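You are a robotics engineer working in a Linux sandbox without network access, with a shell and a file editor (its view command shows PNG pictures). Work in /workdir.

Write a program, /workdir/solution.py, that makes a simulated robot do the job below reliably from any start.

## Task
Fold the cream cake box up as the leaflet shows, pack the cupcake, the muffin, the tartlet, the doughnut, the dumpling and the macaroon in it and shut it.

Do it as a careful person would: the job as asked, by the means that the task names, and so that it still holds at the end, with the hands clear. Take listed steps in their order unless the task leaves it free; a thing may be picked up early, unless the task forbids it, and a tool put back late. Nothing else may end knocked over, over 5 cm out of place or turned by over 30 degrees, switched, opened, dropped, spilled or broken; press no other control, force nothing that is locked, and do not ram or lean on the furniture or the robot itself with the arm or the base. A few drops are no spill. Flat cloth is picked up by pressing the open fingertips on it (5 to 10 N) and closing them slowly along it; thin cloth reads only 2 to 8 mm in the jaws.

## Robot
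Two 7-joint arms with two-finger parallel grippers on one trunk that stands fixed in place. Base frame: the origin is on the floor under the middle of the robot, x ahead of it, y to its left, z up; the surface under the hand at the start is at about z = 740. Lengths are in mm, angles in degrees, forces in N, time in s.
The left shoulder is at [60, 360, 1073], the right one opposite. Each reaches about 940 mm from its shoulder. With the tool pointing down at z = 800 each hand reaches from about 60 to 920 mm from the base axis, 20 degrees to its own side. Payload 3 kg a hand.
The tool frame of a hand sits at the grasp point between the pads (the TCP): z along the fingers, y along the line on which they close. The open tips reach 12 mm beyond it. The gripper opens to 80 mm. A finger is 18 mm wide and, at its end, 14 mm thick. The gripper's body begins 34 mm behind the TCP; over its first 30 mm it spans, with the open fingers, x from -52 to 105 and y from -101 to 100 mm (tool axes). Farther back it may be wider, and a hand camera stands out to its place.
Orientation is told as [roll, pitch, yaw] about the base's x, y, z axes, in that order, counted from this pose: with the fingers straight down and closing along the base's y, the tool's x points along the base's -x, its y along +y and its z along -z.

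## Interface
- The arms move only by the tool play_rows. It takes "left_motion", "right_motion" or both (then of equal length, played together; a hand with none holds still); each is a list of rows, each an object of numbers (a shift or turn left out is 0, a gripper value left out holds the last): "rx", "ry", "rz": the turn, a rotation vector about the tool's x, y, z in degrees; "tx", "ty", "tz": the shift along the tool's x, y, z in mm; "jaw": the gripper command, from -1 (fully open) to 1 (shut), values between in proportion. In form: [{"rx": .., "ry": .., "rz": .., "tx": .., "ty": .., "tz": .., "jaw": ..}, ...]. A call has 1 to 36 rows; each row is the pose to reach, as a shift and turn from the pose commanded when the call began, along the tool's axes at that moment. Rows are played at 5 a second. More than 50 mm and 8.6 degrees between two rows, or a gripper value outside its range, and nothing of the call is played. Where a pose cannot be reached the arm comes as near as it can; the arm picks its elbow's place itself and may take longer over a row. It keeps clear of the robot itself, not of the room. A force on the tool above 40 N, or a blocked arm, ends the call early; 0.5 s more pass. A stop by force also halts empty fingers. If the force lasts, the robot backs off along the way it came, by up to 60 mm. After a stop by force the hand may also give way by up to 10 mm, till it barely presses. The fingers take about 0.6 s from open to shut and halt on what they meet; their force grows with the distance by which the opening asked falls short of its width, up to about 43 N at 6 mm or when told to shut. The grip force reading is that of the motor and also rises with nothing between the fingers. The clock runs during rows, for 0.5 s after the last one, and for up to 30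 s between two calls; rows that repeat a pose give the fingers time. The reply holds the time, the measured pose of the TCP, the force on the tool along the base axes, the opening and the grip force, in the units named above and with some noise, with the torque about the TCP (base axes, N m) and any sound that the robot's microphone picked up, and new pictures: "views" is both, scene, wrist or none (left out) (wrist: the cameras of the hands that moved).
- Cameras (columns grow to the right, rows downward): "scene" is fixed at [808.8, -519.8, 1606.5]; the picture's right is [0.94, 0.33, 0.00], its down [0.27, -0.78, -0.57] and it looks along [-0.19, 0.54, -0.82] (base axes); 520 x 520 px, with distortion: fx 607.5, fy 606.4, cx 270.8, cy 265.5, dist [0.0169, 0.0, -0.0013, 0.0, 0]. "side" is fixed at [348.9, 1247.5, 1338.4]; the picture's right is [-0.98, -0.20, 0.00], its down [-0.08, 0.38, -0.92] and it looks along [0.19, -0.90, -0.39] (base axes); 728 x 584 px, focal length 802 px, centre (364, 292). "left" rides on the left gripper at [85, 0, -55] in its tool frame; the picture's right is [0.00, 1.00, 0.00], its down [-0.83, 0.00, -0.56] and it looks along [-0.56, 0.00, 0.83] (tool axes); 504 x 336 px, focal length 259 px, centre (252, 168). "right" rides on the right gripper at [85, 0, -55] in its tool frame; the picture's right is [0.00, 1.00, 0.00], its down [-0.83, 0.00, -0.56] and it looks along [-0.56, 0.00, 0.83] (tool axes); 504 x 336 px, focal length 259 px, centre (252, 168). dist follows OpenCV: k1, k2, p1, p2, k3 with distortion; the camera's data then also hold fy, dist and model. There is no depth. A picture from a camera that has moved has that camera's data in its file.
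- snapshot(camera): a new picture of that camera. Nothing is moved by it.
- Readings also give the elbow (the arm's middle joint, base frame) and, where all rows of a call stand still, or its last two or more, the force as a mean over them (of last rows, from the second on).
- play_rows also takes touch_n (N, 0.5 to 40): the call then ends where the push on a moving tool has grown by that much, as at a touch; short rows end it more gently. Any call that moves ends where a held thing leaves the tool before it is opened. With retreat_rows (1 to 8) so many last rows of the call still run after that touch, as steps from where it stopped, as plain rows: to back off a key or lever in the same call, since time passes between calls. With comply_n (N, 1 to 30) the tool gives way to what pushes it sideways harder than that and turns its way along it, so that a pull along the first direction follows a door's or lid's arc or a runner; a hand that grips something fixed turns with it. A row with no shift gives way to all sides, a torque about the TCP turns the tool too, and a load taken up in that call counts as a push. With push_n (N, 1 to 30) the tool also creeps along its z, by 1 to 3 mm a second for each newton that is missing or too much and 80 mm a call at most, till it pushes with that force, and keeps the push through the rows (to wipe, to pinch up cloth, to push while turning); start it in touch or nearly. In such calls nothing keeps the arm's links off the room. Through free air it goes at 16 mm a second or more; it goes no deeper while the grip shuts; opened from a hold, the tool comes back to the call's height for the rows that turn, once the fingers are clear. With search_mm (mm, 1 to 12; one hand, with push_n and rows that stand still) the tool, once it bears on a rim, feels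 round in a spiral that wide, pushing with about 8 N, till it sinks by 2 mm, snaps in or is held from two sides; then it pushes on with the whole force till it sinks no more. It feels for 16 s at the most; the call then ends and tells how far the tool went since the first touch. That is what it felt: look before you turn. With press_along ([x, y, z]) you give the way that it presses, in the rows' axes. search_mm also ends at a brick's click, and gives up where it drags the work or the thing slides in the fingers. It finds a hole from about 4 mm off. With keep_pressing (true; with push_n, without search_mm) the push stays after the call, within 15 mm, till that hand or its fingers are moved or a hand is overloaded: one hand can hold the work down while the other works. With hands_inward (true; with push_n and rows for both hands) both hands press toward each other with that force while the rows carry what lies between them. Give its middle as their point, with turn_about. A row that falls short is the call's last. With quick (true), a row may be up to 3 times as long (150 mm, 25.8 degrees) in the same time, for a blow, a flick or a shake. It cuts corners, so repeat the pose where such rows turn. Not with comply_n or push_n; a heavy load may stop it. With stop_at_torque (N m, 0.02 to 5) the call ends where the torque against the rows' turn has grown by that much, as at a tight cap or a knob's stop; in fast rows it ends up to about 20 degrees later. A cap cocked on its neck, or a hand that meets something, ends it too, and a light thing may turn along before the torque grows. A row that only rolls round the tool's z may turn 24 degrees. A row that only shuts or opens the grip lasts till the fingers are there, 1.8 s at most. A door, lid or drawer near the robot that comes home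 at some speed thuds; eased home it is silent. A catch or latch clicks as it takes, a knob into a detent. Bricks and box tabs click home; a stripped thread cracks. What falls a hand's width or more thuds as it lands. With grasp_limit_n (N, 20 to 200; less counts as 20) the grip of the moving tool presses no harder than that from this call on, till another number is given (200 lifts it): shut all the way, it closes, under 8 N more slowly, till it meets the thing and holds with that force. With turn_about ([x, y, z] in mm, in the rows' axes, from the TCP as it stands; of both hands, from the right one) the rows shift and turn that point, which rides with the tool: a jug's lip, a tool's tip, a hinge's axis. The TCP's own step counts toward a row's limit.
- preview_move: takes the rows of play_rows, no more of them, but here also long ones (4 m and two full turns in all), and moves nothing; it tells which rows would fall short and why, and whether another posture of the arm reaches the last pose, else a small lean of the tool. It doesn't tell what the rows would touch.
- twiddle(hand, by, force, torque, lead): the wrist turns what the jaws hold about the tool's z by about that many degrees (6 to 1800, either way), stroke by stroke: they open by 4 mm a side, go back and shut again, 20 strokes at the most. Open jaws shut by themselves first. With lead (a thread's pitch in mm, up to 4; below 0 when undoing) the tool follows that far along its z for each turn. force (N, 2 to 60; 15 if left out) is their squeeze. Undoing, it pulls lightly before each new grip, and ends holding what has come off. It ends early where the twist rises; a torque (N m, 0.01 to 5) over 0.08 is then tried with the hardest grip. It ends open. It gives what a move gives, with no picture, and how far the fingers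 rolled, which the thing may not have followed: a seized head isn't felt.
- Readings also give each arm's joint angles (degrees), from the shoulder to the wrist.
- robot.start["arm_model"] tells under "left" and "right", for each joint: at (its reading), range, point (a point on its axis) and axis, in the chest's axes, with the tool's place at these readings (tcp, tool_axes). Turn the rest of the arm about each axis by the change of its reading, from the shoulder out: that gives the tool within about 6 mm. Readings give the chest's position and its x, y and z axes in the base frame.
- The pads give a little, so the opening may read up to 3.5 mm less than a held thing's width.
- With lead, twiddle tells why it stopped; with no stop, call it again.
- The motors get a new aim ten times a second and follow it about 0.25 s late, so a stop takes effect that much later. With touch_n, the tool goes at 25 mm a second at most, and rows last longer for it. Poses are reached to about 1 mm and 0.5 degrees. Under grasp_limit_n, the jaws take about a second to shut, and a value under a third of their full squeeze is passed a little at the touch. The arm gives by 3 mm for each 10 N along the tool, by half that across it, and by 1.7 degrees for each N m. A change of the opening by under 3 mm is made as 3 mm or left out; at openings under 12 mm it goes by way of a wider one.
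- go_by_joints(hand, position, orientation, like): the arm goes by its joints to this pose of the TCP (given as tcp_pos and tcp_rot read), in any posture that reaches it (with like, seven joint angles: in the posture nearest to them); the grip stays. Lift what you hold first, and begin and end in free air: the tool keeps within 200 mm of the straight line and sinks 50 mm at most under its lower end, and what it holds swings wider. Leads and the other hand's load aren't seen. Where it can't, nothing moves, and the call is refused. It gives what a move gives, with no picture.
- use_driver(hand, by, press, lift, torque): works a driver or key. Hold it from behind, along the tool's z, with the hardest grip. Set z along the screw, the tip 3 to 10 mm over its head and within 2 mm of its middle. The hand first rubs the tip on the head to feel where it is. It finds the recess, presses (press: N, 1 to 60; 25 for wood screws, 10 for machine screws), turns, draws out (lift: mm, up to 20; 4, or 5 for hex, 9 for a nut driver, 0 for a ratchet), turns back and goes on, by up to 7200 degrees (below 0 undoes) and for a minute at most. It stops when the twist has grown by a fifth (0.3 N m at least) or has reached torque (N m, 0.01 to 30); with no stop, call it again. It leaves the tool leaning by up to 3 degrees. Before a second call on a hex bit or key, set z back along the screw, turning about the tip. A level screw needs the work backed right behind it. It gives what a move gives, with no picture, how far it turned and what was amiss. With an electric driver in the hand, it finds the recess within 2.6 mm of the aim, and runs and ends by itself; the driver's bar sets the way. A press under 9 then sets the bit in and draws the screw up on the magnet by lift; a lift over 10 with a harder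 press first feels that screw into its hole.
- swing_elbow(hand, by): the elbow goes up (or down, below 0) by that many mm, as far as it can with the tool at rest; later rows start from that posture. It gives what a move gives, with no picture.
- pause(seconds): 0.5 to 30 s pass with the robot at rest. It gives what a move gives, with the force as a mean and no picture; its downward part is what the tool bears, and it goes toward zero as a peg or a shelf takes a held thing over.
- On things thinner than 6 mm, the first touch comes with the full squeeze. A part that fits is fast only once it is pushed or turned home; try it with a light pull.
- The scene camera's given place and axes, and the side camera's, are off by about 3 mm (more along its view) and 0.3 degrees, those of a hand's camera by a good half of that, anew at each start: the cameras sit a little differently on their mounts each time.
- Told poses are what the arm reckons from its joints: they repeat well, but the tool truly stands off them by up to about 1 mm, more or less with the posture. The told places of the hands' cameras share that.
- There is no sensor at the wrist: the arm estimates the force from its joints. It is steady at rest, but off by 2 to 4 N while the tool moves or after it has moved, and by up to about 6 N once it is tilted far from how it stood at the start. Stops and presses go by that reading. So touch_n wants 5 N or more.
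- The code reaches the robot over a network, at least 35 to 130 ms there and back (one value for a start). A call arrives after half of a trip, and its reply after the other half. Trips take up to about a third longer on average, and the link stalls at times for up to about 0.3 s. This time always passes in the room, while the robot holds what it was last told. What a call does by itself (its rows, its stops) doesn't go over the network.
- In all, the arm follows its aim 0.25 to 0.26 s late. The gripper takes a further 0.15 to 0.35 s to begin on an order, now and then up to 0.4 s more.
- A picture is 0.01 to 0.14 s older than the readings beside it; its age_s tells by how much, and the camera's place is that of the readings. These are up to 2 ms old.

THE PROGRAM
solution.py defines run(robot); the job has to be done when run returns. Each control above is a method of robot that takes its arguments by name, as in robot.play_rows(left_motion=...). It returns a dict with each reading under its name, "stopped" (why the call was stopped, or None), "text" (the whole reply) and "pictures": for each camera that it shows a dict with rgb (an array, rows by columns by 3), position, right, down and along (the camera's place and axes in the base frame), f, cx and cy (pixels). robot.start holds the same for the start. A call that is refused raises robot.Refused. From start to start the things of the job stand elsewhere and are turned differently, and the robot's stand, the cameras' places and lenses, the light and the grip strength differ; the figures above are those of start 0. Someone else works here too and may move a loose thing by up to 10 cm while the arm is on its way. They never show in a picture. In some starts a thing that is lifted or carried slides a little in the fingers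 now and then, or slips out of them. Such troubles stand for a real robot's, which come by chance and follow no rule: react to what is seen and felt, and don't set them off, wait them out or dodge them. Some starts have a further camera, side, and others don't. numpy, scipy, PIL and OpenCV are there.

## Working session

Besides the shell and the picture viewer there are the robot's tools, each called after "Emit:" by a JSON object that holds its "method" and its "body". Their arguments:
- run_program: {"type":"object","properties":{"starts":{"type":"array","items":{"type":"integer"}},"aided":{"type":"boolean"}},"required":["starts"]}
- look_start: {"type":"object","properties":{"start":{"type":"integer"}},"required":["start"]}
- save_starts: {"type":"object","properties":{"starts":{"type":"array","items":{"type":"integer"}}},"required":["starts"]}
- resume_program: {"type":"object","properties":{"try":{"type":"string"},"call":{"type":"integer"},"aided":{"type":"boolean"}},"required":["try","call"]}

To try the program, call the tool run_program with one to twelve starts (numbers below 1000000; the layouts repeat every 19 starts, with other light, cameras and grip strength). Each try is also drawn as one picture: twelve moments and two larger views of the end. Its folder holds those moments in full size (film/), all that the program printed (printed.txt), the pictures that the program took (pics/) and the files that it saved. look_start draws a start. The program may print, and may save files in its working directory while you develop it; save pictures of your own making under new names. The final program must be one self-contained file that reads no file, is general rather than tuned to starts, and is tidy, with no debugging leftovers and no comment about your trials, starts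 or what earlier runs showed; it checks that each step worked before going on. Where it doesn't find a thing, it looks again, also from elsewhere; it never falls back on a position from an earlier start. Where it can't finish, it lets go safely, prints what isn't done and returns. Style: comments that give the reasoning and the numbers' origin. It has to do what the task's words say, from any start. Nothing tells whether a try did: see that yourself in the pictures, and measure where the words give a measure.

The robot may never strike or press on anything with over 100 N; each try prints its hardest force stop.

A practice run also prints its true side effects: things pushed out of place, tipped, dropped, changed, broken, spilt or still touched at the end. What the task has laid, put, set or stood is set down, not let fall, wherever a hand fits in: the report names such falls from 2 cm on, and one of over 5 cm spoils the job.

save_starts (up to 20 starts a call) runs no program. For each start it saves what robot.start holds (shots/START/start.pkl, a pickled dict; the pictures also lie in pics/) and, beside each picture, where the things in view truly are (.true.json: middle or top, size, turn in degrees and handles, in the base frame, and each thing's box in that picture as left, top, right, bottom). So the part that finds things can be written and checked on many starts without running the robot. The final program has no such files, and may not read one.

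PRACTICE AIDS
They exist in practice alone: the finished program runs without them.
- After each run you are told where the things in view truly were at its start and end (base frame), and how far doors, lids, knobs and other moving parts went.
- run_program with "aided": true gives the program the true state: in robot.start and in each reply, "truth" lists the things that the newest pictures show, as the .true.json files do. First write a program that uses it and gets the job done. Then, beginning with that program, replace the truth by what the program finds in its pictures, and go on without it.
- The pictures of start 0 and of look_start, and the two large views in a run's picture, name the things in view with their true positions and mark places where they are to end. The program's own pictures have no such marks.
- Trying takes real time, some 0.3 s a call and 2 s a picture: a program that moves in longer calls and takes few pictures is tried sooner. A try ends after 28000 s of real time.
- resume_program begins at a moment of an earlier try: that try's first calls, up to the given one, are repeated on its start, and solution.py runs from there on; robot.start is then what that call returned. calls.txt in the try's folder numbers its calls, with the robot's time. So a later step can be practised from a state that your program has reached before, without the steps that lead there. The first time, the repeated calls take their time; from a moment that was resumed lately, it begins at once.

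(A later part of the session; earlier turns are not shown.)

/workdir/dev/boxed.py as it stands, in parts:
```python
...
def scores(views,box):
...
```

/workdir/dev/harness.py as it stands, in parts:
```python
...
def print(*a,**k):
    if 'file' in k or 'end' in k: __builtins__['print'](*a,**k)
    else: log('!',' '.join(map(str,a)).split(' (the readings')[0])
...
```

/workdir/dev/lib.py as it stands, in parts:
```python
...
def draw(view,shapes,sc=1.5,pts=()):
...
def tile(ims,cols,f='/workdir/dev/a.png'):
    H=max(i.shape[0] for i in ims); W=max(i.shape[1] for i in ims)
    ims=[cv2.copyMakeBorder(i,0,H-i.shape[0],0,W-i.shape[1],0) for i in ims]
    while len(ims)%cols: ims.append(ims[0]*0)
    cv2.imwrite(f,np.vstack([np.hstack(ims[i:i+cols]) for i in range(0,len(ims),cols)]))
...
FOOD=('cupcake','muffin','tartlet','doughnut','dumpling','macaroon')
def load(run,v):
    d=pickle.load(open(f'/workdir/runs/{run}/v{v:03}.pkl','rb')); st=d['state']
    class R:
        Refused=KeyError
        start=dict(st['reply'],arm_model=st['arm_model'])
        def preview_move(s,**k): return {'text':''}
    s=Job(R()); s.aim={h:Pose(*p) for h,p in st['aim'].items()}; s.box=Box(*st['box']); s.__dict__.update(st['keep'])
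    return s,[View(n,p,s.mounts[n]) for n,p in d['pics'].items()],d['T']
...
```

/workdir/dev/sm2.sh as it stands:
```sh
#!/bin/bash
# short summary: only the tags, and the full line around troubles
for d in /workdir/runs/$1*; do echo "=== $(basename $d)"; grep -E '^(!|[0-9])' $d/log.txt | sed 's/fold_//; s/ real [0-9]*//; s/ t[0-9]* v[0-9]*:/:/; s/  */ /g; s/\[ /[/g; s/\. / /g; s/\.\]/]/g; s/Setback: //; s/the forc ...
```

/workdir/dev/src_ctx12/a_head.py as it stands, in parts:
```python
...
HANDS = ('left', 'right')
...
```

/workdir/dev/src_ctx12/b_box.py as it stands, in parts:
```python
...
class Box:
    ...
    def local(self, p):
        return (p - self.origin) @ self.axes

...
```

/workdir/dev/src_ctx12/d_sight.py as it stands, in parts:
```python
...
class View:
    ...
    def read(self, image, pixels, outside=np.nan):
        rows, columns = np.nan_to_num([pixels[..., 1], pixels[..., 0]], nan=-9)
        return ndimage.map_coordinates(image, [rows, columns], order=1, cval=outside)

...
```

```bash
cd /workdir && L=$(grep -n "^== 6 " runs/138_start234/log.txt | cut -d: -f1); sed -n "$((L-16)),+40p" runs/138_start234/log.txt | cut -c1-300; cat src/e_plan.py
```

```text
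  l 224.9 [-108.7   15.    15.1] e [-1.2  0.   0.7] F [ 1.1 -1.5  2.7] w 76.0 0.3 | oF [-1.2  1.  21.3]
  l 226.2 [-101.3   15.    14.9] e [-1.8 -0.   0.5] F [-4.4 -0.5  4.7] w 76.6 1.2 | oF [-1.2  0.5 21.6]
  l 227.4 [-99.9  15.1  15.8] e [-4.2  0.2 -0.2] F [-9.  -1.7  2.8] w 77.9 4.6 | oF [ 8.9  2.7 24.1]
  r 227.4 [ 76.3 -28.1  16.9] e [ 8.9  3.1 17. ] F [ 8.9  2.7 24.1] w 0.0 18.2 | oF [-9.  -1.7  2.8]
  l 228.1 [-99.4  15.1  16.2] e [-5.7  0.2 -0.6] F [-11.8   1.7   3.9] w 78.5 6.0 | oF [11.   2.8 25.1]
  r 228.1 [ 76.2 -28.1  16.8] e [10.8  3.  18.3] F [11.   2.8 25.1] w 0.0 18.6 | oF [-11.8   1.7   3.9]
  l 228.9 [-99.2  15.1  16.6] e [-6.3  0.1 -0.6] F [-12.9   0.4   4.3] w 79.0 6.7 | oF [13.1  2.9 26.1]
  r 228.9 [ 76.2 -28.1  16.8] e [11.5  3.  19. ] F [13.1  2.9 26.1] w 0.0 18.1 | oF [-12.9   0.4   4.3]
  l 230.4 [-97.6  15.   20.3] e [-5.2  0.1  0.9] F [-13.6  -0.3   7.1] w 74.9 4.7 | oF [13.   2.2 26.5]
  l 231.8 [-95.8  15.   22.9] e [-5.4  0.   1.3] F [-14.6   0.5   6.5] w 73.3 1.1 | oF [13.1  2.7 25.9]
  l 235.1 [-85.   14.7  31.8] e [-2.4 -0.2 -0.1] F [-5.3 -1.9  3.6] w 67.4 3.4 | oF [12.5  1.9 26.5]
  r 240.4 [ 76.2 -28.3  16.9] e [ 2.7  3.2 13.6] F [-2.1 -0.2 23.2] w 0.0 18.0 | oF [ 1.6 -0.8  0.4]
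  l 240.4 [-104.6   15.1   29.3] e [-0.4  0.1  0.3] F [ 1.6 -0.8  0.4] w 66.1 0.0 | oF [-2.1 -0.2 23.2]
  l 241.2 [-109.3   15.    29.3] e [-0.1  0.   0.3] F [ 1.7 -1.1  0.9] w 66.1 0.0 | oF [-2.  -0.6 23.3]
  r 242.9 [ 76.8 -28.3  25. ] e [0.6 0.  0.1] F [ 0.1 -1.3 -2.3] w 0.0 18.1 | oF [ 1.9 -1.1  1. ]
5 fold_side LS t252 v12: LS=33 real 364
== 6 fold_side RS
  l 258.8 [-80.5 -30.2  26.5] e [-0.5 -0.2 -0.3] F [-0.  -1.6  1.5] w 0.0 17.1 | oF [-0.4 -0.9 -0.1]
  l 265.4 [-80.5 -30.3  15.3] e [ 1.8 -0.5  7.2] F [ 0.1 -2.7 22.5] w 0.0 17.1 | oF [-0.4 -0.5  0.9]
  l 266.1 [-80.5 -30.3  15.3] e [ 2.2 -0.6  8.6] F [ 0.8 -0.5 24.8] w 0.0 17.6 | oF [-0.5 -0.6  0.9]
 confirm v13 [0. 0.] 0.0 
  PAIR ('right', 180, 0) [151. -52.  74.] hold ('left', -30, 0) (-80, -30) 2.0 s cpu
  TXT ['stopped in row 34 (left hand): the force on the tool passed its limit at 99 N (the readings are from after the stop); the commanded pose is now the measured one']
  RECKON left [ 1.5 -0.2  8.9] 0.2
  RECKON right [ 2.5  0.2 -0.7] 0.2
  r 273.6 [107.2 -51.3  47.6] e [29.4  0.7 16. ] F [-0.3 -1.   0.4] w 0.0 18.3 | oF [ 0.4 -0.8  5. ]
! Setback: stopped in row 34 (left hand): the force on the tool passed its limit at 99 N
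  l 274.7 [-81.  -29.8  22.9] e [ 0.2 -0.2 -0.7] F [ 0.1 -0.6 -1.4] w 0.0 0.1 | oF [-0.7 -0.7 -0.1]
6 fold_side RS t284 v14: RS=43 moved [-26.   5.  -4.] real 398
== 7 fold_side RS
  l 291.2 [-79.8 -60.6  26.9] e [ 0.2 -0.6  0.1] F [-0.2 -1.4  0.8] w 0.0 18.1 | oF [-0.5 -0.6  0. ]
  l 297.5 [-79.9 -60.6  15.4] e [ 2.4 -0.8  7.4] F [-0.  -2.3 23.6] w 0.0 18.0 | oF [-1.4 -1.5 -0.3]
  l 298.2 [-79.9 -60.6  15.4] e [ 2.7 -0.8  8.3] F [-1.  -2.  26.5] w 0.0 17.9 | oF [-1.4 -1.5 -0.3]
 confirm v15 [0. 0.] 0.0 
  PAIR ('right', 180, 0) [147. -52.  74.] hold ('left', -30, 0) (-80, -60) 2.1 s cpu
  r 310.7 [ 82.3 -52.7  36.6] e [ 4.5 -0.7  5. ] F [ 5.9 -3.1  8.8] w 0.0 18.0 | oF [-1.5 -1.8 28.1]
  r 312.3 [ 80.2 -52.7  34.2] e [ 6.9 -1.4  7.6] F [ 8.4 -4.1 12.1] w 0.0 18.1 | oF [-1.  -1.8 26.3]
  r 319.8 [130.9 -52.8  46. ] e [ 1.1 -0.8  0.7] F [-1.4 -1.4 -0.5] w 0.0 18.2 | oF [-1.1 -2.6 26.9]
  l 321.4 [-79.9 -61.1  22.8] e [ 0.1 -0.5 -0.6] F [ 1.  -2.3 -1.2] w 0.0 18.2 | oF [-1.3 -1.5 -0.4]
7 fold_side RS t331 v16: RS=87 RFE=-17 RBE=-16 real 459
== 8 fold_side LS

# ---------------------------------------------------------------------------- keeping clear
Option = namedtuple('Option', 'hand poses cost how')    # one way to do a stroke; it begins at poses[0]
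ARM_ROOM = 10          # the elbows' places are foreseen only roughly
HAND_ROOM = 14
THING_ROOM = 6
HOVER = 62             # fingertips this high pass over the walls


def upright(yaw, pitch=0):
    """The tool with level jaws; a pitch above 0 raises its camera."""
    return turn(UP, yaw) @ DOWNWARD @ turn([0, 1, 0], pitch)


def tip_at(point, R, opening, across=0.0):
    """The pose that puts the lowest edge of the fingertips at a point, `across` from their middle."""
    x = -HALF_FINGER * np.sign(np.round(R[2, 0], 2))
    return Pose(point - R @ [x, across, TIP], R, opening)


def at_height(pose, z):
    return shifted(pose, UP * (z - pose.p[2]))


def crossing(a, b):
    """A cost for hands that pass over to each other's side, where they bar each other's way."""
    left, right = (a, b) if a.hand == 'left' else (b, a)
    return (max(0, right.poses[0].p[1] - left.poses[0].p[1] + 20) / 35) ** 2


def roomy(gaps, wanted):
    """Whether a way keeps its distance, or at least comes no nearer than its ends are."""
    return min(gaps) >= min(wanted, gaps[0] - 2, gaps[-1] - 2)


class Planner(Motion):
    """Chooses among poses, and finds ways to them, so that nothing is touched but the work."""

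    def __init__(self, robot):
        super().__init__(robot)
        self.box = None
        self.things = np.zeros((0, 3))      # points on whatever else stands on the table

    def standing(self, boxes=None, spacing=10):
        rim = np.vstack([box.rim(spacing) for box in boxes or [self.box]])
        return rim[rim[:, 2] > TABLE + 7]

    def effort(self, hand, pose):
        arm = self.arms[hand]
        return abs(arm.yaw(pose) - arm.yaw(self.aim[hand])) / 200 + np.linalg.norm(pose.p - self.aim[hand].p) / 600

    def in_reach(self, options):
        """The options that are in reach, and their arms' spheres."""
        kept, spheres = [], []
        for hand in HANDS:
            own = [x for x in options if x.hand == hand and abs(self.arms[hand].twist(x.poses[0])) < 157]
            if own:
                ok, arm = self.solve(hand, [pose for option in own for pose in option.poses])
                ok = ok.reshape(len(own), -1).all(1)
                kept += [option._replace(cost=option.cost + self.effort(hand, option.poses[0]))
                         for option, good in zip(own, ok) if good]
                spheres += list(arm.reshape(len(own), -1, *arm.shape[1:])[ok])
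        return kept, spheres

    def clear_of_things(self, options, walls):
        kept = []
        for option in options:
            gap = min(hand_gap(pose, self.things) for pose in option.poses)
            if gap > THING_ROOM and min(hand_gap(pose, walls, False) for pose in option.poses) > 1:
                kept.append(option._replace(cost=option.cost + max(0, 20 - gap) / 5))
        return kept

    def pairs(self, strokes, holds, pair_cost, boxes):
        """Yields strokes and holds, the cheapest first, that get along while the card takes the shapes in `boxes`."""
        walls, rim = self.standing(boxes), boxes[0].rim()
        fixed = rim[(rim[:, 2] > TABLE + 7) & (np.linalg.norm(boxes[-1].rim() - rim, axis=1) < 1)]
        strokes, stroke_arms = self.in_reach(self.clear_of_things(strokes, fixed))
        holds, hold_arms = self.in_reach([hold for hold in holds if any(x.hand != hold.hand for x in strokes)])
        ranked = [(stroke.cost + hold.cost + cost, False, i, j)
                  for (i, stroke), (j, hold) in product(enumerate(strokes), enumerate(holds))
                  if hold.hand != stroke.hand and (cost := pair_cost(stroke, hold) + crossing(stroke, hold)) < 10]
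        heapq.heapify(ranked)
        skins = {}
        while ranked:
            cost, checked, i, j = heapq.heappop(ranked)
            if checked:
                yield strokes[i], holds[j]
                continue
            if j not in skins:
                pose = holds[j].poses[0]
                free = (all(hand_gap(shifted(pose, UP * z), walls) > 3 for z in (4, 15, 30, 45))
                        and hand_gap(pose, self.things) > HAND_ROOM)
                skins[j] = hand_points(pose) if free else None
            if skins[j] is None:
                continue
            arms = arm_gap(stroke_arms[i], hold_arms[j][:1]).min()
            hands = min(hand_gap(pose, skins[j]) for pose in strokes[i].poses) if arms > ARM_ROOM else 0
            if hands > HAND_ROOM:
                heapq.heappush(ranked, (cost + max(0, 60 - arms) / 12 + max(0, 30 - hands) / 8, True, i, j))

    def route(self, hand, start, goal, other, pinch):
        """Rows from pose to pose past the other hand: over the walls, and if need be round the arm's own side."""
        arm, home = self.arms[hand], self.home(hand, start).p
        other_arm, skin = self.solve(OTHER[hand], [other])[1], hand_points(other)
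        things = np.vstack([self.things, self.standing()])
        # After a stroke it isn't known yet how high the card stands, so a hand that is to go up does so first.
        wanted = 60 * (goal.p[2] > TABLE + 200)
        for side, rise in sorted(product((0, 0.3, 0.6, 1), (0, 60, 150, 260)), key=lambda k: 400 * k[0] + abs(k[1] - wanted)):
            a, b = (at_height(x, max(x.p[2], TABLE + HOVER + TIP + rise)) for x in (start, goal))
            way = [a] + [arm.carried(x, x.p + side * (home - x.p) * [1, 1, 0]) for x in (a, b)] + [b, goal]
            way = [x for x, before in zip(way, [start] + way)
                   if not (np.allclose(x.p, before.p) and np.allclose(x.R, before.R))]
            way = [x._replace(w=start.w) if x is a else x for x in way] or [goal]
            poses = [start] + self.rows(hand, way, 18, start)
            ok, spheres = self.solve(hand, poses)
            if ((~ok[np.argmax(ok):]).sum() < 2 + pinch and roomy(arm_gap(spheres, other_arm), ARM_ROOM - pinch)
                    and roomy([hand_gap(pose, skin) for pose in poses], HAND_ROOM + 8 - pinch)
                    and roomy([hand_gap(pose, things) for pose in poses], THING_ROOM + 6 - pinch)):
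                return way
        return None

    def home(self, hand, like):
        """A place to wait, on the arm's own side, well off the tray and higher than the open lid."""
        arm = self.arms[hand]
        y = max(1.15 * arm.shoulder[1], self.box.origin[1] + 0.9 * arm.shoulder[1], key=abs)
        level = like._replace(R=upright(arm.yaw(like) - 0.15 * arm.twist(like)))
        return arm.carried(level, np.array([arm.shoulder[0] + 370, y, TABLE + 280]))

    def legs(self, goals, keep=(), pinch=0):
        """Moves, one hand at a time, to the goals; a hand that is not to keep still may step aside first.
        To get out of a tight spot, the margins are cut by `pinch` mm."""
        free = [hand for hand in HANDS if hand not in keep]
        for aside, order in product([()] + [(hand,) for hand in free] + list(permutations(free, 2)), permutations(goals)):
            at, legs = {hand: self.pose(hand) if hand in keep else self.aim[hand] for hand in HANDS}, []
            for hand, goal in ([(hand, self.home(hand, goals.get(hand, at[hand]))) for hand in aside]
                               + [(hand, goals[hand]) for hand in order]):
                way = self.route(hand, at[hand], goal, at[OTHER[hand]], pinch)
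                if way is None:
                    break
                at[hand] = goal
                legs.append((hand, way))
            else:
                if self.rehearse(legs):
                    return legs
        return None

    def follow(self, legs):
        """The arms lag and cut corners, so they dwell after rising and before coming down."""
        for hand, way in legs:
            top = way[-2] if len(way) > 1 else self.aim[hand]
            self.move(hand, way[:-1][:1] + way[:-1] + [top] * 2 + self.rows(hand, way[-1:], 22, top))

    def unwind(self):
        """A wrist that has passed its straight pose may have flipped over. Only a move by the joints undoes that."""
        for hand in HANDS:
            with suppress(Setback):
                self.move(hand, [at_height(self.aim[hand], TABLE + 300)], 20)
        for hand in HANDS:
            with suppress(Setback, self.robot.Refused):
                self.take(self.robot.go_by_joints(hand=hand, position=self.home(hand, self.aim[hand]).p.tolist(),
                                                  orientation=[0, 0, 0], like=self.robot.start['arm_model'][hand]['at']))
            self.reckon_anew(hand)

    def travel(self, hand, goal, keep=()):
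        legs = self.legs({hand: goal}, keep) or self.legs({hand: goal}, keep, 9)
        if legs is None:
            raise Setback(f'there is no free way for the {hand} hand')
        self.follow(legs)
```

Emit:
{"method": "resume_program", "body": {"try": "138_start237", "call": 828, "aided": true}}

```text
start 237: the program ran to its end; ended at 1830 s after 278 calls; force stops 1, the hardest at 40 N; side effects: none; picture: runs/139_start237/film.png
truly, at the start (base frame, mm): cream cake box middle [585.0, 302.0, 741.0], turned 24.0 degrees; cupcake middle [536.0, -37.0, 754.0], turned 132.0 degrees; cream cake box inside top [584.0, 303.0, 743.0], turned 24.0 degrees; muffin middle [455.0, -47.0, 755.0], turned 56.0 degrees; tartlet middle [660.0, -173.0, 752.0], turned 0.0 degrees; doughnut middle [452.0, 59.0, 754.0], turned -134.0 degrees; dumpling middle [669.0, -23.0, 755.0], turned -82.0 degrees; macaroon middle [582.0, 64.0, 755.0], turned 101.0 degrees; cream cake box left side middle [475.0, 252.0, 741.0], turned to 0.0 degrees (shut 90.0, open 0.0); cream cake box front wall middle [626.0, 212.0, 741.0], turned to -0.0 degrees (shut 90.0, open 0.0); cream cake box back wall middle [544.0, 391.0, 741.0], turned to -0.0 degrees (shut 90.0, open 0.0); cream cake box wall top middle [636.0, 189.0, 741.0], turned to -0.0 degrees (shut 90.0, open 0.0); cream cake box left front ear middle [517.0, 160.0, 741.0], turned to -0.0 degrees (shut 90.0, open 0.0); cream cake box left back ear middle [435.0, 341.0, 741.0], turned to 0.0 degrees (shut 90.0, open 0.0); cream cake box inner wall middle [646.0, 167.0, 741.0], turned to 0.0 degrees (shut 90.0, open 0.0); cream cake box right side middle [695.0, 351.0, 741.0], turned to 0.0 degrees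 (shut 90.0, open 0.0)
truly, at the end (base frame, mm): cream cake box middle [538.0, 220.0, 741.0], turned -5.0 degrees; cupcake middle [490.0, 255.0, 757.0], turned 131.0 degrees; cream cake box inside top [538.0, 221.0, 743.0], turned -5.0 degrees; muffin middle [588.0, 194.0, 758.0], turned 55.0 degrees; tartlet middle [483.0, 203.0, 755.0], turned -1.0 degrees; doughnut middle [593.0, 247.0, 757.0], turned -149.0 degrees; dumpling middle [538.0, 201.0, 758.0], turned -81.0 degrees; macaroon middle [543.0, 254.0, 758.0], turned 100.0 degrees; cream cake box back wall middle [546.0, 297.0, 763.0], turned to 87.6 degrees (shut 90.0, open 0.0); cream cake box left back ear middle [471.0, 300.0, 763.0], turned to 89.3 degrees (shut 90.0, open 0.0); cream cake box right back ear middle [620.0, 286.0, 763.0], turned to 89.3 degrees (shut 90.0, open 0.0); cream cake box lid middle [539.0, 227.0, 782.0], turned to 94.5 degrees (shut 90.0, open 0.0); cream cake box left lid wing middle [445.0, 233.0, 765.0], turned to 90.0 degrees (shut 90.0, open 0.0); cream cake box right lid wing middle [632.0, 216.0, 765.0], turned to 93.9 degrees (shut 90.0, open 0.0); cream cake box left side middle [439.0, 229.0, 763.0], turned to 89.5 degrees (shut 90.0, open 0.0); cream cake box right side middle [637.0, 210.0, 763.0], turned to 89.5 degrees (shut 90.0, open 0.0)
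truly, parts that move: cream cake box left side turns from 90 (shut) to 0 (open) degrees: 0 at the start, 0 to 151.1 on the way, 89.5 at the end; cream cake box front wall turns from 90 (shut) to 0 (open) degrees: -0 at the start, -0.1 to 90.6 on the way, 89.3 at the end; cream cake box back wall turns from 90 (shut) to 0 (open) degrees: -0 at the start, -0.3 to 90.6 on the way, 87.6 at the end; cream cake box wall top turns from 90 (shut) to 0 (open) degrees: -0 at the start, -0 to 98.6 on the way, 83.2 at the end; cream cake box left front ear turns from 90 (shut) to 0 (open) degrees: -0 at the start, -46.9 to 127.9 on the way, 89.5 at the end; cream cake box left back ear turns from 90 (shut) to 0 (open) degrees: 0 at the start, -46.9 to 142 on the way, 89.3 at the end; cream cake box inner wall turns from 90 (shut) to 0 (open) degrees: 0 at the start, -1.4 to 107 on the way, 95.8 at the end; cream cake box right side turns from 90 (shut) to 0 (open) degrees: 0 at the start, 0 to 149.1 on the way, 89.5 at the end
```

```bash
cd /workdir && sed -n 1,290p src/g_fold.py
```

```text
# ---------------------------------------------------------------------------- folding
PRESS = 27             # N with which one hand pins the card while the other folds
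JAW_STEP = 3.2         # the jaws make no smaller moves
SPAN = 76              # opening at which one pad works an edge while the other finger rests behind the crease
LOOP = 12              # radius of the circles in which the box is moved to turn it
ROLL_OPENING = 28
# These three creases' angles on the way. The inner wall has to curl first: coming in low, it drags the ears along.
ROLL = [(15, 14, 6), (18, 24, 11), (20, 38, 13), (24, 52, 13), (28, 66, 12), (40, 64, 10), (52, 62, 9), (64, 60, 8),
        (74, 60, 8), (82, 62, 8), (86, 72, 9), (88, 82, 10)]
# What they may spring back to if the tabs miss their slots: by `overbend`, less what their weight takes off.
SPRUNG = list(product((33, 47), (56,), (10, 35, 61)))


def overbend(rest):
    """Creases keep 63 % of the bend beyond their first 7 degrees, if it is held for some seconds."""
    return rest / 0.63 + 7.4


def fork(box, name, spot, heading, flip, bite, sink):
    """An open hand with one pad at a spot on a panel's free edge, `bite` mm of it below that edge.

    The other fingertip keeps the card down behind the crease, `sink` mm deep; while it presses, the
    jaws close so that it needn't slide. With no sink it rides in the air instead.
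    """
    reach = SPAN + FINGER / 2
    edge = box.place(name, [spot], 0)[0]
    line = edge - box.place(PANELS[name].parent, [spot - reach * np.array(cos_sin(heading))], CARD - (sink or 0))[0]
    roll = np.degrees(np.arcsin(unit(line)[2]) - np.arcsin(bite / np.linalg.norm(line)))
    c, s = cos_sin(-3 if sink is None else min(roll, 14 if bite else 11))
    out = unit(line * [1, 1, 0])
    across, down = c * out + s * UP, s * out - c * UP
    opening = SPAN - JAW_STEP * round((reach - line @ across) / JAW_STEP) * ((sink or 0) > 0)
    R = np.column_stack([np.cross(flip * across, down), flip * across, down])
    return Pose(edge + (bite - TIP) * down - opening / 2 * across, R, opening)


def tongs(box, name, along, back, flip, bite, squeeze):
    """An open hand astride a crease: one fingertip presses the card down `back` mm behind it, and
    the other pad reaches `bite` mm past the panel's free edge."""
    panel, reach = PANELS[name], SPAN + FINGER / 2
    spot = (panel.hinge + panel.length * panel.out + along * np.cross(UP, panel.out))[:2]
    edge = box.place(name, [spot], 0)[0]
    anchor = box.place(panel.parent, [spot - (panel.length + back) * panel.out[:2]], CARD - 5)[0]
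    out, ray = box.axes @ panel.out, box.frame(name)[0] @ panel.out
    down, bite = -UP, min(bite, edge[2] - TABLE - 3) if ray @ out > 0 else bite
    for _ in range(4):
        lip = edge + bite * (down if down @ out > -ray @ out else -ray)
        across = unit(lip - anchor)
        down = across[2] * out - (across @ out) * UP
    opening = SPAN - JAW_STEP * round((reach - (lip - anchor) @ across + squeeze) / JAW_STEP)
    R = np.column_stack([np.cross(flip * across, down), flip * across, down])
    return Pose(lip - TIP * down - (opening + squeeze) / 2 * across, R, opening)


def behind(box, name, along, R, bite, clear=0.0):
    """Shut fingertips behind a rising panel: `bite` mm below its edge at first, on its outer face beyond upright."""
    panel, out = PANELS[name], box.axes @ PANELS[name].out
    ray, across = box.frame(name)[0] @ panel.out, np.cross(UP, out)
    c, s = ray @ out, ray[2]
    face = s * out - c * UP
    edge = box.crease(name)[0] + along * across + panel.length * ray + CARD / 2 * face
    corners = np.array(list(product((-HALF_FINGER, HALF_FINGER), (-FINGER, FINGER), (TIP,)))) @ R.T
    if c >= 0:
        # While the panel is low it takes some squeeze for friction to lift it.
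        lead = ((corners - bite * R[:, 2]) @ out).min() + np.interp(c, (0.35, 0.85), (0, 3))
        return Pose(edge + (clear - lead) * out - (min(bite, edge[2] - TABLE - 3) + corners[:, 2].min()) * UP, R, 0)
    lead = corners[np.argmin(corners @ face)]
    return Pose(edge - bite * ray + clear * face - lead + (lead @ across) * across, R, 0)


def behind_ear(box, name, R, lean, angle, clear=0.0):
    """Shut fingertips against an ear's outer face, 38 mm from its crease.

    A push higher up would tip the side inward and dig the ear's end into the card. So the tool leans
    till the tips lead the fingers' wider roots, and they rise as they go, which keeps that end up.
    """
    middle, out, inward = box.crease(name)
    c, s = cos_sin(angle)
    inward = unit(inward * [1, 1, 0])
    ray, face = c * out + s * inward, s * out - c * inward
    R = turn(np.cross(UP, face), lean) @ R
    u, v, _ = box.local(middle)
    corners = np.array(list(product((-HALF_FINGER, HALF_FINGER), (-FINGER, FINGER), (0,)))) @ R.T
    root = box.point(np.sign(u) * 101, v, np.interp(angle, (15, 90, 145), (7, 20, 15)))
    point = root + 38 * ray + ((corners @ face).max() + CARD / 2 + clear) * face
    return Pose(point - TIP * R[:, 2] - corners[:, 2].min() * UP, R, 0)


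def roller(box, R, angles, clear=0.0):
    """Parted fingers, one behind the other, with the first one's back against the inner wall's edge."""
    box, ahead = box.bent(dict(zip(FRONT, angles))), box.heading(90)
    if sum(angles) < 90:
        spot = box.place('inner wall', [(0, -167)], 0)[0] + 7 * R[:, 2]
    else:
        spot = box.place('inner wall', [(0, -159)], 0)[0]
    return Pose(spot - TIP * R[:, 2] - (ROLL_OPENING / 2 + FINGER + clear) * ahead, R, ROLL_OPENING)


def stirrup(box, R, angle, clear=0.0, opening=60):
    """Parted fingers that lean back, so that the rear pad gets behind the front wall while the other
    finger stays beyond the inner wall. Once that has been bent, it no longer pulls the front wall up."""
    tool = turn(box.heading(0), np.interp(angle, (50, 90), (32, 18))) @ R
    ahead = np.sign(tool[:, 1] @ box.heading(90)) * tool[:, 1]
    corner = box.bent({'front wall': angle}).place('front wall', [(0, -119.6)], 0)[0]
    lip = corner + 7 * (tool[:, 2] if angle < 65 else -unit(corner - box.point(0, -78)))
    return Pose(lip - TIP * tool[:, 2] + (opening / 2 - clear) * ahead, tool, opening)


def astride_wall(box, R, z, opening, pitch=0, lean=0):
    """Fingertips at that height, with the outer pad on the upright front wall; folded double, that is 9.5 mm thick."""
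    tool = turn(box.heading(180), lean) @ R @ turn([0, 1, 0], pitch)
    return Pose(box.point(0, -78.3 + max(opening, 9.5) / 2, z) - TIP * tool[:, 2], tool, opening)


def hovering(pose):
    return at_height(pose, max(pose.p[2] + 15, TABLE + HOVER + TIP))


class Folder(Watcher):
    """The strokes that fold the card. In each, one hand pins the card down and the other works."""
    lockings = 0                            # how often the front wall has been pinched and pressed home

    def placings(self, gain):
        """Yields distinct placings, the roomiest first, to which the box can be slid and that are better by `gain`."""
        rim = self.box.local(self.box.rim(25))
        leaflet, pastries = KDTree(self.leaflet[:, :2]), KDTree(self.loose + [(0, 0)])
        inward = np.array([unit([-y, x]) for x, y in np.roll(self.table, -1, 0) - self.table])
        now = np.r_[self.box.origin[:2], self.box.yaw]

        def gaps(placing):
            points = placed(rim, *placing)[:, :2]
            return np.array([leaflet.query(points)[0].min(), pastries.query(points)[0].min() - CUP,
                             (points @ inward.T - (self.table * inward).sum(1)).min(),
                             np.linalg.norm(points - self.arms['left'].shoulder[:2], axis=1).min()])

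        def cost(placing):
            # A palm overhangs the edge that it works by 70 mm, a pair of fingers by 60. The right arm
            # reaches 790 mm with the tool upright, and the left one has little play within 300 mm.
            far = np.linalg.norm(placing[:2] - self.arms['right'].shoulder[:2])
            cramped = np.maximum(np.r_[[100, 65, 15, 315] - gaps(placing), far - 690], 0) / [25, 15, 15, 25, 50]
            return cramped @ cramped + (wrap(placing[2]) / 15) ** 2 + np.linalg.norm(placing - now) / 150

        steps = np.arange(-160, 161, 20)
        placings = now + grid(steps, steps, np.arange(-48, 49, 8))
        costs = np.array([cost(placing) for placing in placings])
        least = np.minimum([12, 12, -20, 0], gaps(now) - [2, 2, 15, 0])
        given = [now]
        for goal in placings[np.argsort(costs)[:(costs < cost(now) - gain).sum()]]:
            distinct = np.linalg.norm((given - goal) * [1, 1, 3], axis=1).min() > 35
            if distinct and all((gaps(placing) >= least).all() for placing in np.linspace(now, goal, 16)):
                given.append(goal)
                yield goal

    def slide(self, placing):
        """Rubber grips the card better than the table does, so two fingertips on the floor take the box along."""
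        now = np.r_[self.box.origin[:2], self.box.yaw]
        # The floor rubs on the table farther out than the fingertips do, so it turns only while it glides:
        # a degree takes about 14 mm. What the way lacks of that is made up by small circles.
        straight = np.linalg.norm((placing - now)[:2])
        loops = np.ceil(max(0, 14 * abs(placing[2] - now[2]) - straight) / (2 * np.pi * LOOP))
        shares = np.linspace(0, 1, int((straight + 2 * np.pi * LOOP * loops) / 5) + 2)
        boxes = [Box(*now + k * (placing - now) + LOOP * min(1, 2 * loops * min(k, 1 - k)) * np.r_[cos_sin(360 * loops * k), 0])
                 for k in shares]
        options = []
        for hand, yaw, pitch in product(HANDS, range(0, 360, 45), (0, 15)):
            way = [tip_at(box.point(0, 15, CARD), upright(box.yaw + yaw, pitch), 70) for box in boxes]
            if hand_gap(way[0], self.standing()) > 2:
                options.append(Option(hand, way[::4] + way[-1:], pitch / 20, way))
        options = self.in_reach(self.clear_of_things(options, self.leaflet))[0]
        if not options:
            raise Setback('no hand can slide the box')
        hand, _, _, way = min(options, key=lambda option: option.cost)
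        sink = self.arms[hand].give(way[0].p, -10 * UP)
        self.travel(OTHER[hand], self.home(OTHER[hand], self.aim[OTHER[hand]]))
        self.travel(hand, hovering(way[0]))
        self.confirm(hand)
        self.move(hand, [shifted(pose, sink) for pose in way] + [shifted(way[-1], z * UP) for z in (-3, 0, 5, 15)])
        self.box = Box(*placing, self.box.angles)

    def holds(self, moving):
        """Ways to pin the card with shut fingertips: on the floor, or where that is too near, on a flat wall beside it."""
        rows = (-60, -30, 0, 30, 60)
        spots = list(product((-80, -45, 0, 45, 80), rows))
        for side, s in (('left side', -1), ('right side', 1)):
            if side not in moving and not self.box.angles[side]:
                spots += [(120 * s, v) for v in rows]
        for name, v in (('front wall', -105), ('back wall', 105)):
            if max(moving.values()) >= 90 and name not in moving and not self.box.angles[name]:
                spots += [(u, v) for u in (-70, 0, 70)]
        options = []
        for spot, yaw, pitch in product(spots, range(0, 360, 30), (-17, 0, 20, 35)):
            pose = tip_at(self.box.point(*spot, CARD), upright(self.box.yaw + yaw, pitch), 0)
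            options += [Option(hand, [pose, hovering(pose)], abs(pitch) / 40, spot) for hand in HANDS]
        return options

    def press(self, hold):
        """The arm's stiffness changes with its posture, so the second half of the press goes by the force felt."""
        hand, pose = hold.hand, hold.poses[0]
        sink = self.arms[hand].give(pose.p, -PRESS / 2 * UP)
        self.holder = hold
        self.move(hand, [shifted(pose, UP * z) for z in (6, 3)] + [shifted(pose, sink * k) for k in np.linspace(0, 1, 4)])
        if self.force(hand)[2] < PRESS / 4:
            raise Setback('the card is not pinned')
        self.move(hand, [shifted(pose, sink * min(2, PRESS / self.force(hand)[2]))], 2)

    def part_way(self, moving, k):
        return {name: self.box.angles[name] + k * (angle - self.box.angles[name]) for name, angle in moving.items()}

    def rehearsed(self, pairs, spare):
        """Yields the pairs that the arms can manage with so many mm to spare, with the moves there and at work."""
        for stroke, hold in pairs:
            legs = self.legs({hold.hand: shifted(hold.poses[0], UP * 12), stroke.hand: stroke.poses[0]})
            # The arms lean toward each other as they work, and the card may shift.
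            nearer = spare * unit(hold.poses[0].p - stroke.poses[-1].p)
            work = [(hold.hand, hold.poses[:1]), (stroke.hand, [shifted(pose, nearer) for pose in stroke.poses + stroke.poses[:1]])]
            if legs and self.rehearse(legs + work):
                yield stroke, hold, legs, work

    def find_room(self, strokes, holds, pair_cost, boxes):
        """Slides the box to where one of the strokes can be done."""
        def pairs_at(placing):
            there = [Box(*placing, box.angles) for box in boxes]
            R = there[0].axes @ self.box.axes.T
            moved = [[x._replace(poses=[Pose(there[0].point(*self.box.local(p)), R @ tool, w) for p, tool, w in x.poses])
                      for x in options] for options in (strokes, holds)]
            return list(islice(self.pairs(*moved, pair_cost, there), 4))

        now = np.r_[self.box.origin[:2], self.box.yaw]
        # A slide may fall short by a third, so if possible that much of it should do.
        for (share, spare), placing in product(((0.65, 22), (1, 7)), islice(self.placings(-25), 60)):
            if pairs_at(now + share * (placing - now)) and any(self.rehearsed(pairs_at(placing), spare)):
                return self.slide(placing)

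    def set_up(self, strokes, moving, pair_cost, holds=None):
        """Pins the card with one hand and brings the other one over the start of the best stroke."""
        boxes = [self.box.bent(self.part_way(moving, k)) for k in (0, 0.5, 0.75, 1)]
        holds = holds or self.holds(moving)
        pairs = list(islice(self.pairs(strokes, holds, pair_cost, boxes), 12))
        for stroke, hold, legs, work in chain(self.rehearsed(pairs, 22), self.rehearsed(pairs, 7)):
            self.follow(legs)
            # An arm that holds still no longer takes its elbow out of the way.
            if self.rehearse(work[1:]):
                self.press(hold)
                if self.strike_off(self.confirm(stroke.hand)):
                    raise Setback('a pastry has been moved')
                self.guesses = [self.part_way(moving, k) for k in np.linspace(0.08, 1, 12)]
                return stroke
        self.find_room(strokes, holds, pair_cost, boxes)
        raise Setback('the hands found no room at the ' + next(iter(moving)))

    def lean_in(self, hand, out, wanted):
        """Both arms are springy, so they lean toward each other until the force is there."""
        for _ in range(3):
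            missing = wanted - self.force(hand) @ out
            if missing < 1.2:
                break
            # The holder slides at 0.7 of its downward force, which its own push may lessen.
            held = self.force(OTHER[hand])
            pushes = {hand: -missing * out,
                      OTHER[hand]: np.clip(12 + held @ out, 0, missing) * out - max(0, PRESS - 1 - held[2]) * UP}
            self.play({h: [shifted(self.aim[h], self.arms[h].give(self.aim[h].p, f) + 0.1 * f)]
                       for h, f in pushes.items()}, 2.5)

    def lift_edge(self, hand, first, stages, out, force, grounded):
        """Presses a pad against an edge and takes it up by friction, for as long as the edge stays on."""
        holder, pinned = OTHER[hand], self.aim[OTHER[hand]]
        beside = shifted(first, 5 * out)
        self.move(hand, [shifted(beside, z * UP) for z in (30, 12, 5, 3, 1.5, 0, -1 * grounded)])
        # Where the table has stopped the hand, that height is the true one.
        level = UP * (self.pose(hand).p[2] - beside.p[2] - 0.8) * grounded
        self.move(hand, [shifted(first, level - 3 * out)], 2)
        for way in stages:
            self.lean_in(hand, out, force)
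            offset = self.aim[hand].p - first.p
            self.move(hand, [shifted(pose, offset) for pose in way])
            first = way[-1]
            if self.force(hand) @ out < force / 3 - 3:
                break
        self.wait(3)
        self.play({holder: [pinned], hand: [shifted(first, 12 * out)]}, 4)

    def edge_height(self, name, spot):
        return self.box.place(name, [spot], 0)[0, 2] - TABLE

    def pry(self, name, spots, moving):
        """Gets the edge of a panel up, which bends the creases in `moving` to those angles."""
        def pose_at(how, k):
            box = self.box.bent({n: np.interp(k, (0, 1 if angle else 0.4), (self.box.angles[n], angle))
                                 for n, angle in moving.items()})
```

```bash
cd /workdir && sed -n 290,400p src/g_fold.py; dev/sm2.sh 139 200; grep -B3 -A3 "stopped in row.*force" runs/139_start237/log.txt | cut -c1-220
```

```text
                                 for n, angle in moving.items()})
            # A finger that pressed the card on the table would rob a pad with no bite of its slight hold.
            sink = min(10 * k, 2.5) if bite else -min(1 + 10 * k, 2)
            return fork(box, name, *how, bite, sink if single else None)

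        def pair_cost(stroke, hold):
            # The push has to aim at the holding hand, or the card swivels.
            spot, heading, _ = stroke.how
            return (np.subtract(hold.how, spot) @ cos_sin(heading + 90) / 20) ** 2

        single = name == next(iter(moving))     # else other creases lie between the panel and the floor
        height = self.edge_height(name, spots[0][0])
        bite = min(height - 2, 12) if height > 4 else 0
        strokes = []
        for hand, (spot, heading), flip in product(HANDS, spots, (1, -1)):
            how = spot, heading, flip
            start = shifted(pose_at(how, 0), 5 * self.box.heading(heading))
            strokes.append(Option(hand, [hovering(start), start, pose_at(how, 1)], 0, how))
        hand, _, _, how = self.set_up(strokes, moving, pair_cost)
        out = self.box.heading(how[1])
        # The pad holds a flat edge with 15 to 20 N: with less it slips, with more it rides over. Even so the edge
        # creeps off in a few seconds. Nor is the force kept up on a row of creases, whose outer ones it would curl.
        hurry = bite == 0 or not single
        way = [pose_at(how, k) for k in np.linspace(0, 1, 14 if hurry else 24)[1:]]
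        stages = [way] if hurry else [way[:5], way[5:9], way[9:]]
        self.lift_edge(hand, pose_at(how, 0), stages, out, 17.5 if hurry else 14, bite == 0)
        # The panel springs back after the finger, which has to be past its whole arc before it rises.
        self.move(hand, [shifted(self.aim[hand], max(0, (pose_at(how, 0.3).p - self.aim[hand].p) @ out + 8) * out)], 12)

    def push_over(self, name, peak):
        """Bends a side that stands off the table to that angle and holds it there while the crease sets."""
        def pose_at(how, angle, clear=0.0):
            return behind(self.box.bent({name: angle}), name, *how, 8, clear)

        start, sign, strokes = self.box.angles[name], PANELS[name].out[0], []
        for hand, along, yaw, pitch in product(HANDS, (-52, -18, 18, 52), range(0, 360, 90), (-12, 0, 15)):
            how = along, upright(self.box.yaw + yaw, pitch)
            first = pose_at(how, start, 9)
            strokes.append(Option(hand, [hovering(first), first, pose_at(how, peak)], abs(pitch) / 8, how))
        # From 134 degrees on, the ears meet the flat walls and give way outward.
        moving = {name: peak, **{ear: -25 for ear, panel in PANELS.items() if panel.parent == name}}
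        hand, _, _, how = self.set_up(strokes, moving, lambda a, b: ((sign * a.how[0] - b.how[1]) / 40) ** 2)
        self.move(hand, self.rows(hand, [pose_at(how, start, 9)], 20)
                  + [pose_at(how, start, 4)] + [pose_at(how, angle) for angle in np.linspace(start, peak, 50)])
        self.move(hand, [shifted(self.aim[hand], self.aim[hand].p - self.pose(hand).p)], 1.5)    # as far as the arm has given
        self.wait(5)
        self.move(hand, [pose_at(how, a) for a in np.linspace(peak, 95, 6)[1:]] + [pose_at(how, 70, 6)], 20)

    def fold_side(self, name):
        s = PANELS[name].out[0]
        if self.box.angles[name] < 18:
            self.pry(name, [((142 * s, v), 90 - 90 * s) for v in range(-60, 61, 15)], {name: 55})
        else:
            self.push_over(name, 151)

    def fold_ear(self, name, rest):
        now, peak = self.box.angles[name], overbend(rest)
        # The danger is greatest half way, so that is where the fingers' flat face should meet the ear.
        ahead = self.box.bent({name: 55}).frame(name)[0][:, 2]
        strokes = []
        for hand, yaw, lean, sway in product(HANDS, range(0, 360, 30), (8, 15), (0, 12, 24, 34)):
            R = turn(self.box.heading(0 if hand == 'right' else 180), sway) @ upright(self.box.yaw + yaw)
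            start, *way = (behind_ear(self.box, name, R, lean, *at) for at in ((now, 14), (55, 0), (peak, 0)))
            # 33 mm up, at the ear's top, each finger stands out 9 mm more than at its tip.
            _, across, down = unit(ahead * [1, 1, 0]) @ way[0].R
            lead = 33 * down - 9 * abs(across)
            if lead > 0:
                strokes.append(Option(hand, [hovering(start), start] + way, max(0, 6 - lead) / 2 + sway / 12, (R, lean)))
        hand, _, _, how = self.set_up(strokes, {name: peak}, lambda a, b: np.linalg.norm(a.poses[1].p - b.poses[0].p) / 300)
        self.move(hand, [behind_ear(self.box, name, *how, now, 14)], 20)
        self.move(hand, [behind_ear(self.box, name, *how, angle) for angle in np.linspace(now, peak, 15)], touch_n=20)
        self.wait(4)
        self.move(hand, [behind_ear(self.box, name, *how, angle, 2) for angle in np.linspace(peak, rest - 15, 5)[1:]], 20)

    def roll_front(self):
        """Curls the inner wall over the ears while the front wall rises, then pinches the two together."""
        def way(R):
            if now[0] > 22 and sum(now) > 115:
                rise = [stirrup(self.box, R, angle) for angle in np.linspace(now[0], 90, 8)]
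                return [stirrup(self.box, R, now[0], 8)] + rise + [stirrup(self.box, R, 90, 0, 36)] * 3
            return [roller(self.box, R, now, 8)] + [roller(self.box, R, x) for x in [now] + ROLL if sum(x) >= sum(now)]

        now = [self.box.angles[name] for name in FRONT]
        strokes = []
        for hand, yaw in product(HANDS, (0, 180)):
            R = upright(self.box.yaw + yaw)
            poses = way(R)
            strokes.append(Option(hand, [hovering(poses[0]), poses[0], poses[-6], astride_wall(self.box, R, 10, ROLL_OPENING)], 0, R))
        hand, _, _, R = self.set_up(strokes, dict(zip(FRONT, LOCKED)), lambda a, b: abs(b.how[0]) / 30 + b.how[1] / 100)
        self.guesses += [dict(zip(FRONT, angles)) for angles in ROLL + SPRUNG]
        self.move(hand, way(R)[:1], 12)
        self.move(hand, way(R), 14)
        self.curl_under(hand, R)
        self.lock_front(hand, R)

    def curl_under(self, hand, R):
        """The inner wall drags the ears along until they slip back from under it. They need time for that, so
        the hand goes down in short steps, and eases off if they stick."""
        z = 41
        for _ in range(32):
            # The front wall may lean out by 10 degrees, so the outer finger keeps off until it is past its top.
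            off = np.interp(z, (26, 38), (0, 4 * JAW_STEP))
            self.move(hand, [shifted(astride_wall(self.box, R, z, ROLL_OPENING + off), off * self.box.heading(-90))], 1.6)
            if z == 3:
                return
            # The wall between the fingers now keeps the box in place. Its jerks would only jar the other hand.
            if self.pose(hand).p[2] < TABLE + TIP + 42:
                self.let_go()
            z = 50 if self.force(hand)[2] > 24 else max(3, z - (3 if z > 27 else 4.6))
        raise Setback('the inner wall sticks')

=== 139_start237
0  5+1|1  4+2|2  3+3|3  2+4 ANG ERR {LLW: (96, 90.0)}|4  1+5 ANG ERR {LLW: (96, 90.0)}|5  0+6 ANG ERR {LLW: (96, 90.0)}|6 raise_lid : BW=44 lid=24 ANG ERR {LLW: (96, 90.0)}|7 shut_lid : BW=88 lid=91 LF=85 moved [1 -3 -0] ANG ERR {LBE: (78, 89.3), RBE: (78, 89.3), LLW: (96, 90.0)}
```

```bash
cd /workdir && cat > dev/t.py <<'E'
src=open('/workdir/dev/boxed.py').read().split('def one')[0]; exec(src)
ims=[]
for f in sorted(glob.glob('/workdir/runs/139_start237/v*.pkl')):
    v=int(f[-7:-4]); s,V,T=load('139_start237',v)
    close=len(V)==2 and abs(s.aim['left'].p[2]-840)<2
    if close or (len(V)==3 and all(abs(s.aim[h].p[2]-1040)<3 for h in HANDS)):
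        plan,sc,sat=scores(V[1:],s.box)
        P={k:np.array(T[k]['centre']) for k in FOOD if k in T and (abs(s.box.local(np.array(T[k]['centre']))[:2])<[99,76]).all()}
        d=lambda p:np.linalg.norm(plan[...,:2]-p[:2],axis=2)
        free=np.ones(sc.shape,bool)
        for p in P.values(): free&=d(p)>39
        print(v,'close' if close else '',{k:round(float(sc[d(p)<12].max()),2) for k,p in P.items()},'ph %.2f'%sc[free].max(),'%.2f'%max(sat))
        if close: ims.append(draw(V[1],[],1.2))
tile(ims[:4],2)
E
python3 dev/t.py; cat dev/stops.py
```

```text
5  {'macaroon': 0.28} ph 0.25 0.70
6 close {'macaroon': 0.73} ph 0.30 0.00
11  {'doughnut': 0.61, 'macaroon': 0.4} ph 0.30 0.39
12 close {'doughnut': 0.78, 'macaroon': 0.76} ph 0.30 0.00
17  {'cupcake': 0.81, 'doughnut': 0.55, 'macaroon': 0.42} ph 0.26 0.37
18 close {'cupcake': 0.92, 'doughnut': 0.79, 'macaroon': 0.8} ph 0.33 0.00
23  {'cupcake': 0.8, 'doughnut': 0.6, 'dumpling': 0.56, 'macaroon': 0.65} ph 0.29 0.07
28  {'cupcake': 0.78, 'muffin': 0.75, 'doughnut': 0.68, 'dumpling': 0.6, 'macaroon': 0.66} ph 0.27 0.09
33  {'cupcake': 0.77, 'muffin': 0.75, 'tartlet': 0.85, 'doughnut': 0.7, 'dumpling': 0.65, 'macaroon': 0.65} ph 0.27 0.10
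35  {'cupcake': 0.57, 'muffin': 0.59, 'tartlet': 0.66, 'doughnut': 0.45, 'dumpling': 0.55, 'macaroon': 0.38} ph 0.28 0.08
37  {'cupcake': 0.11, 'muffin': 0.1, 'tartlet': 0.06, 'doughnut': 0.12, 'dumpling': 0.1, 'macaroon': 0.39} ph 0.26 0.76
38 close {'cupcake': 0.19, 'muffin': 0.14, 'tartlet': 0.07, 'doughnut': 0.16, 'dumpling': 0.34, 'macaroon': 0.16} ph 0.26 0.00
import sys,glob,re
from collections import Counter
tot=Counter()
for r in sys.argv[1:]:
  for d in sorted(glob.glob(f'/workdir/runs/{r}_*')):
    tag=pair=last=''
    for l in open(d+'/log.txt'):
        l=re.sub(r' +',' ',l.strip()).replace("'",'')
        if l.startswith('=='): tag=l[3:]; pair=''; n=0
        elif l.startswith('PAIR'):
            pair=l[5:l.rfind(')')+1]; n=0; tot[(re.sub(r'^\d+ ','',tag).split()[0],re.search(r'hold \(\w+, -?\d+, (-?\d+)',l)[1])]+=1
        elif l.startswith(('l ','r ')): n+=1
        elif l.startswith('! Setback: stopped'): print(d[14:],tag,'|',pair,'| call',n,'|',l[22:].replace('the force on the tool passed its limit at ',''))
print(sorted(tot.items()))
```

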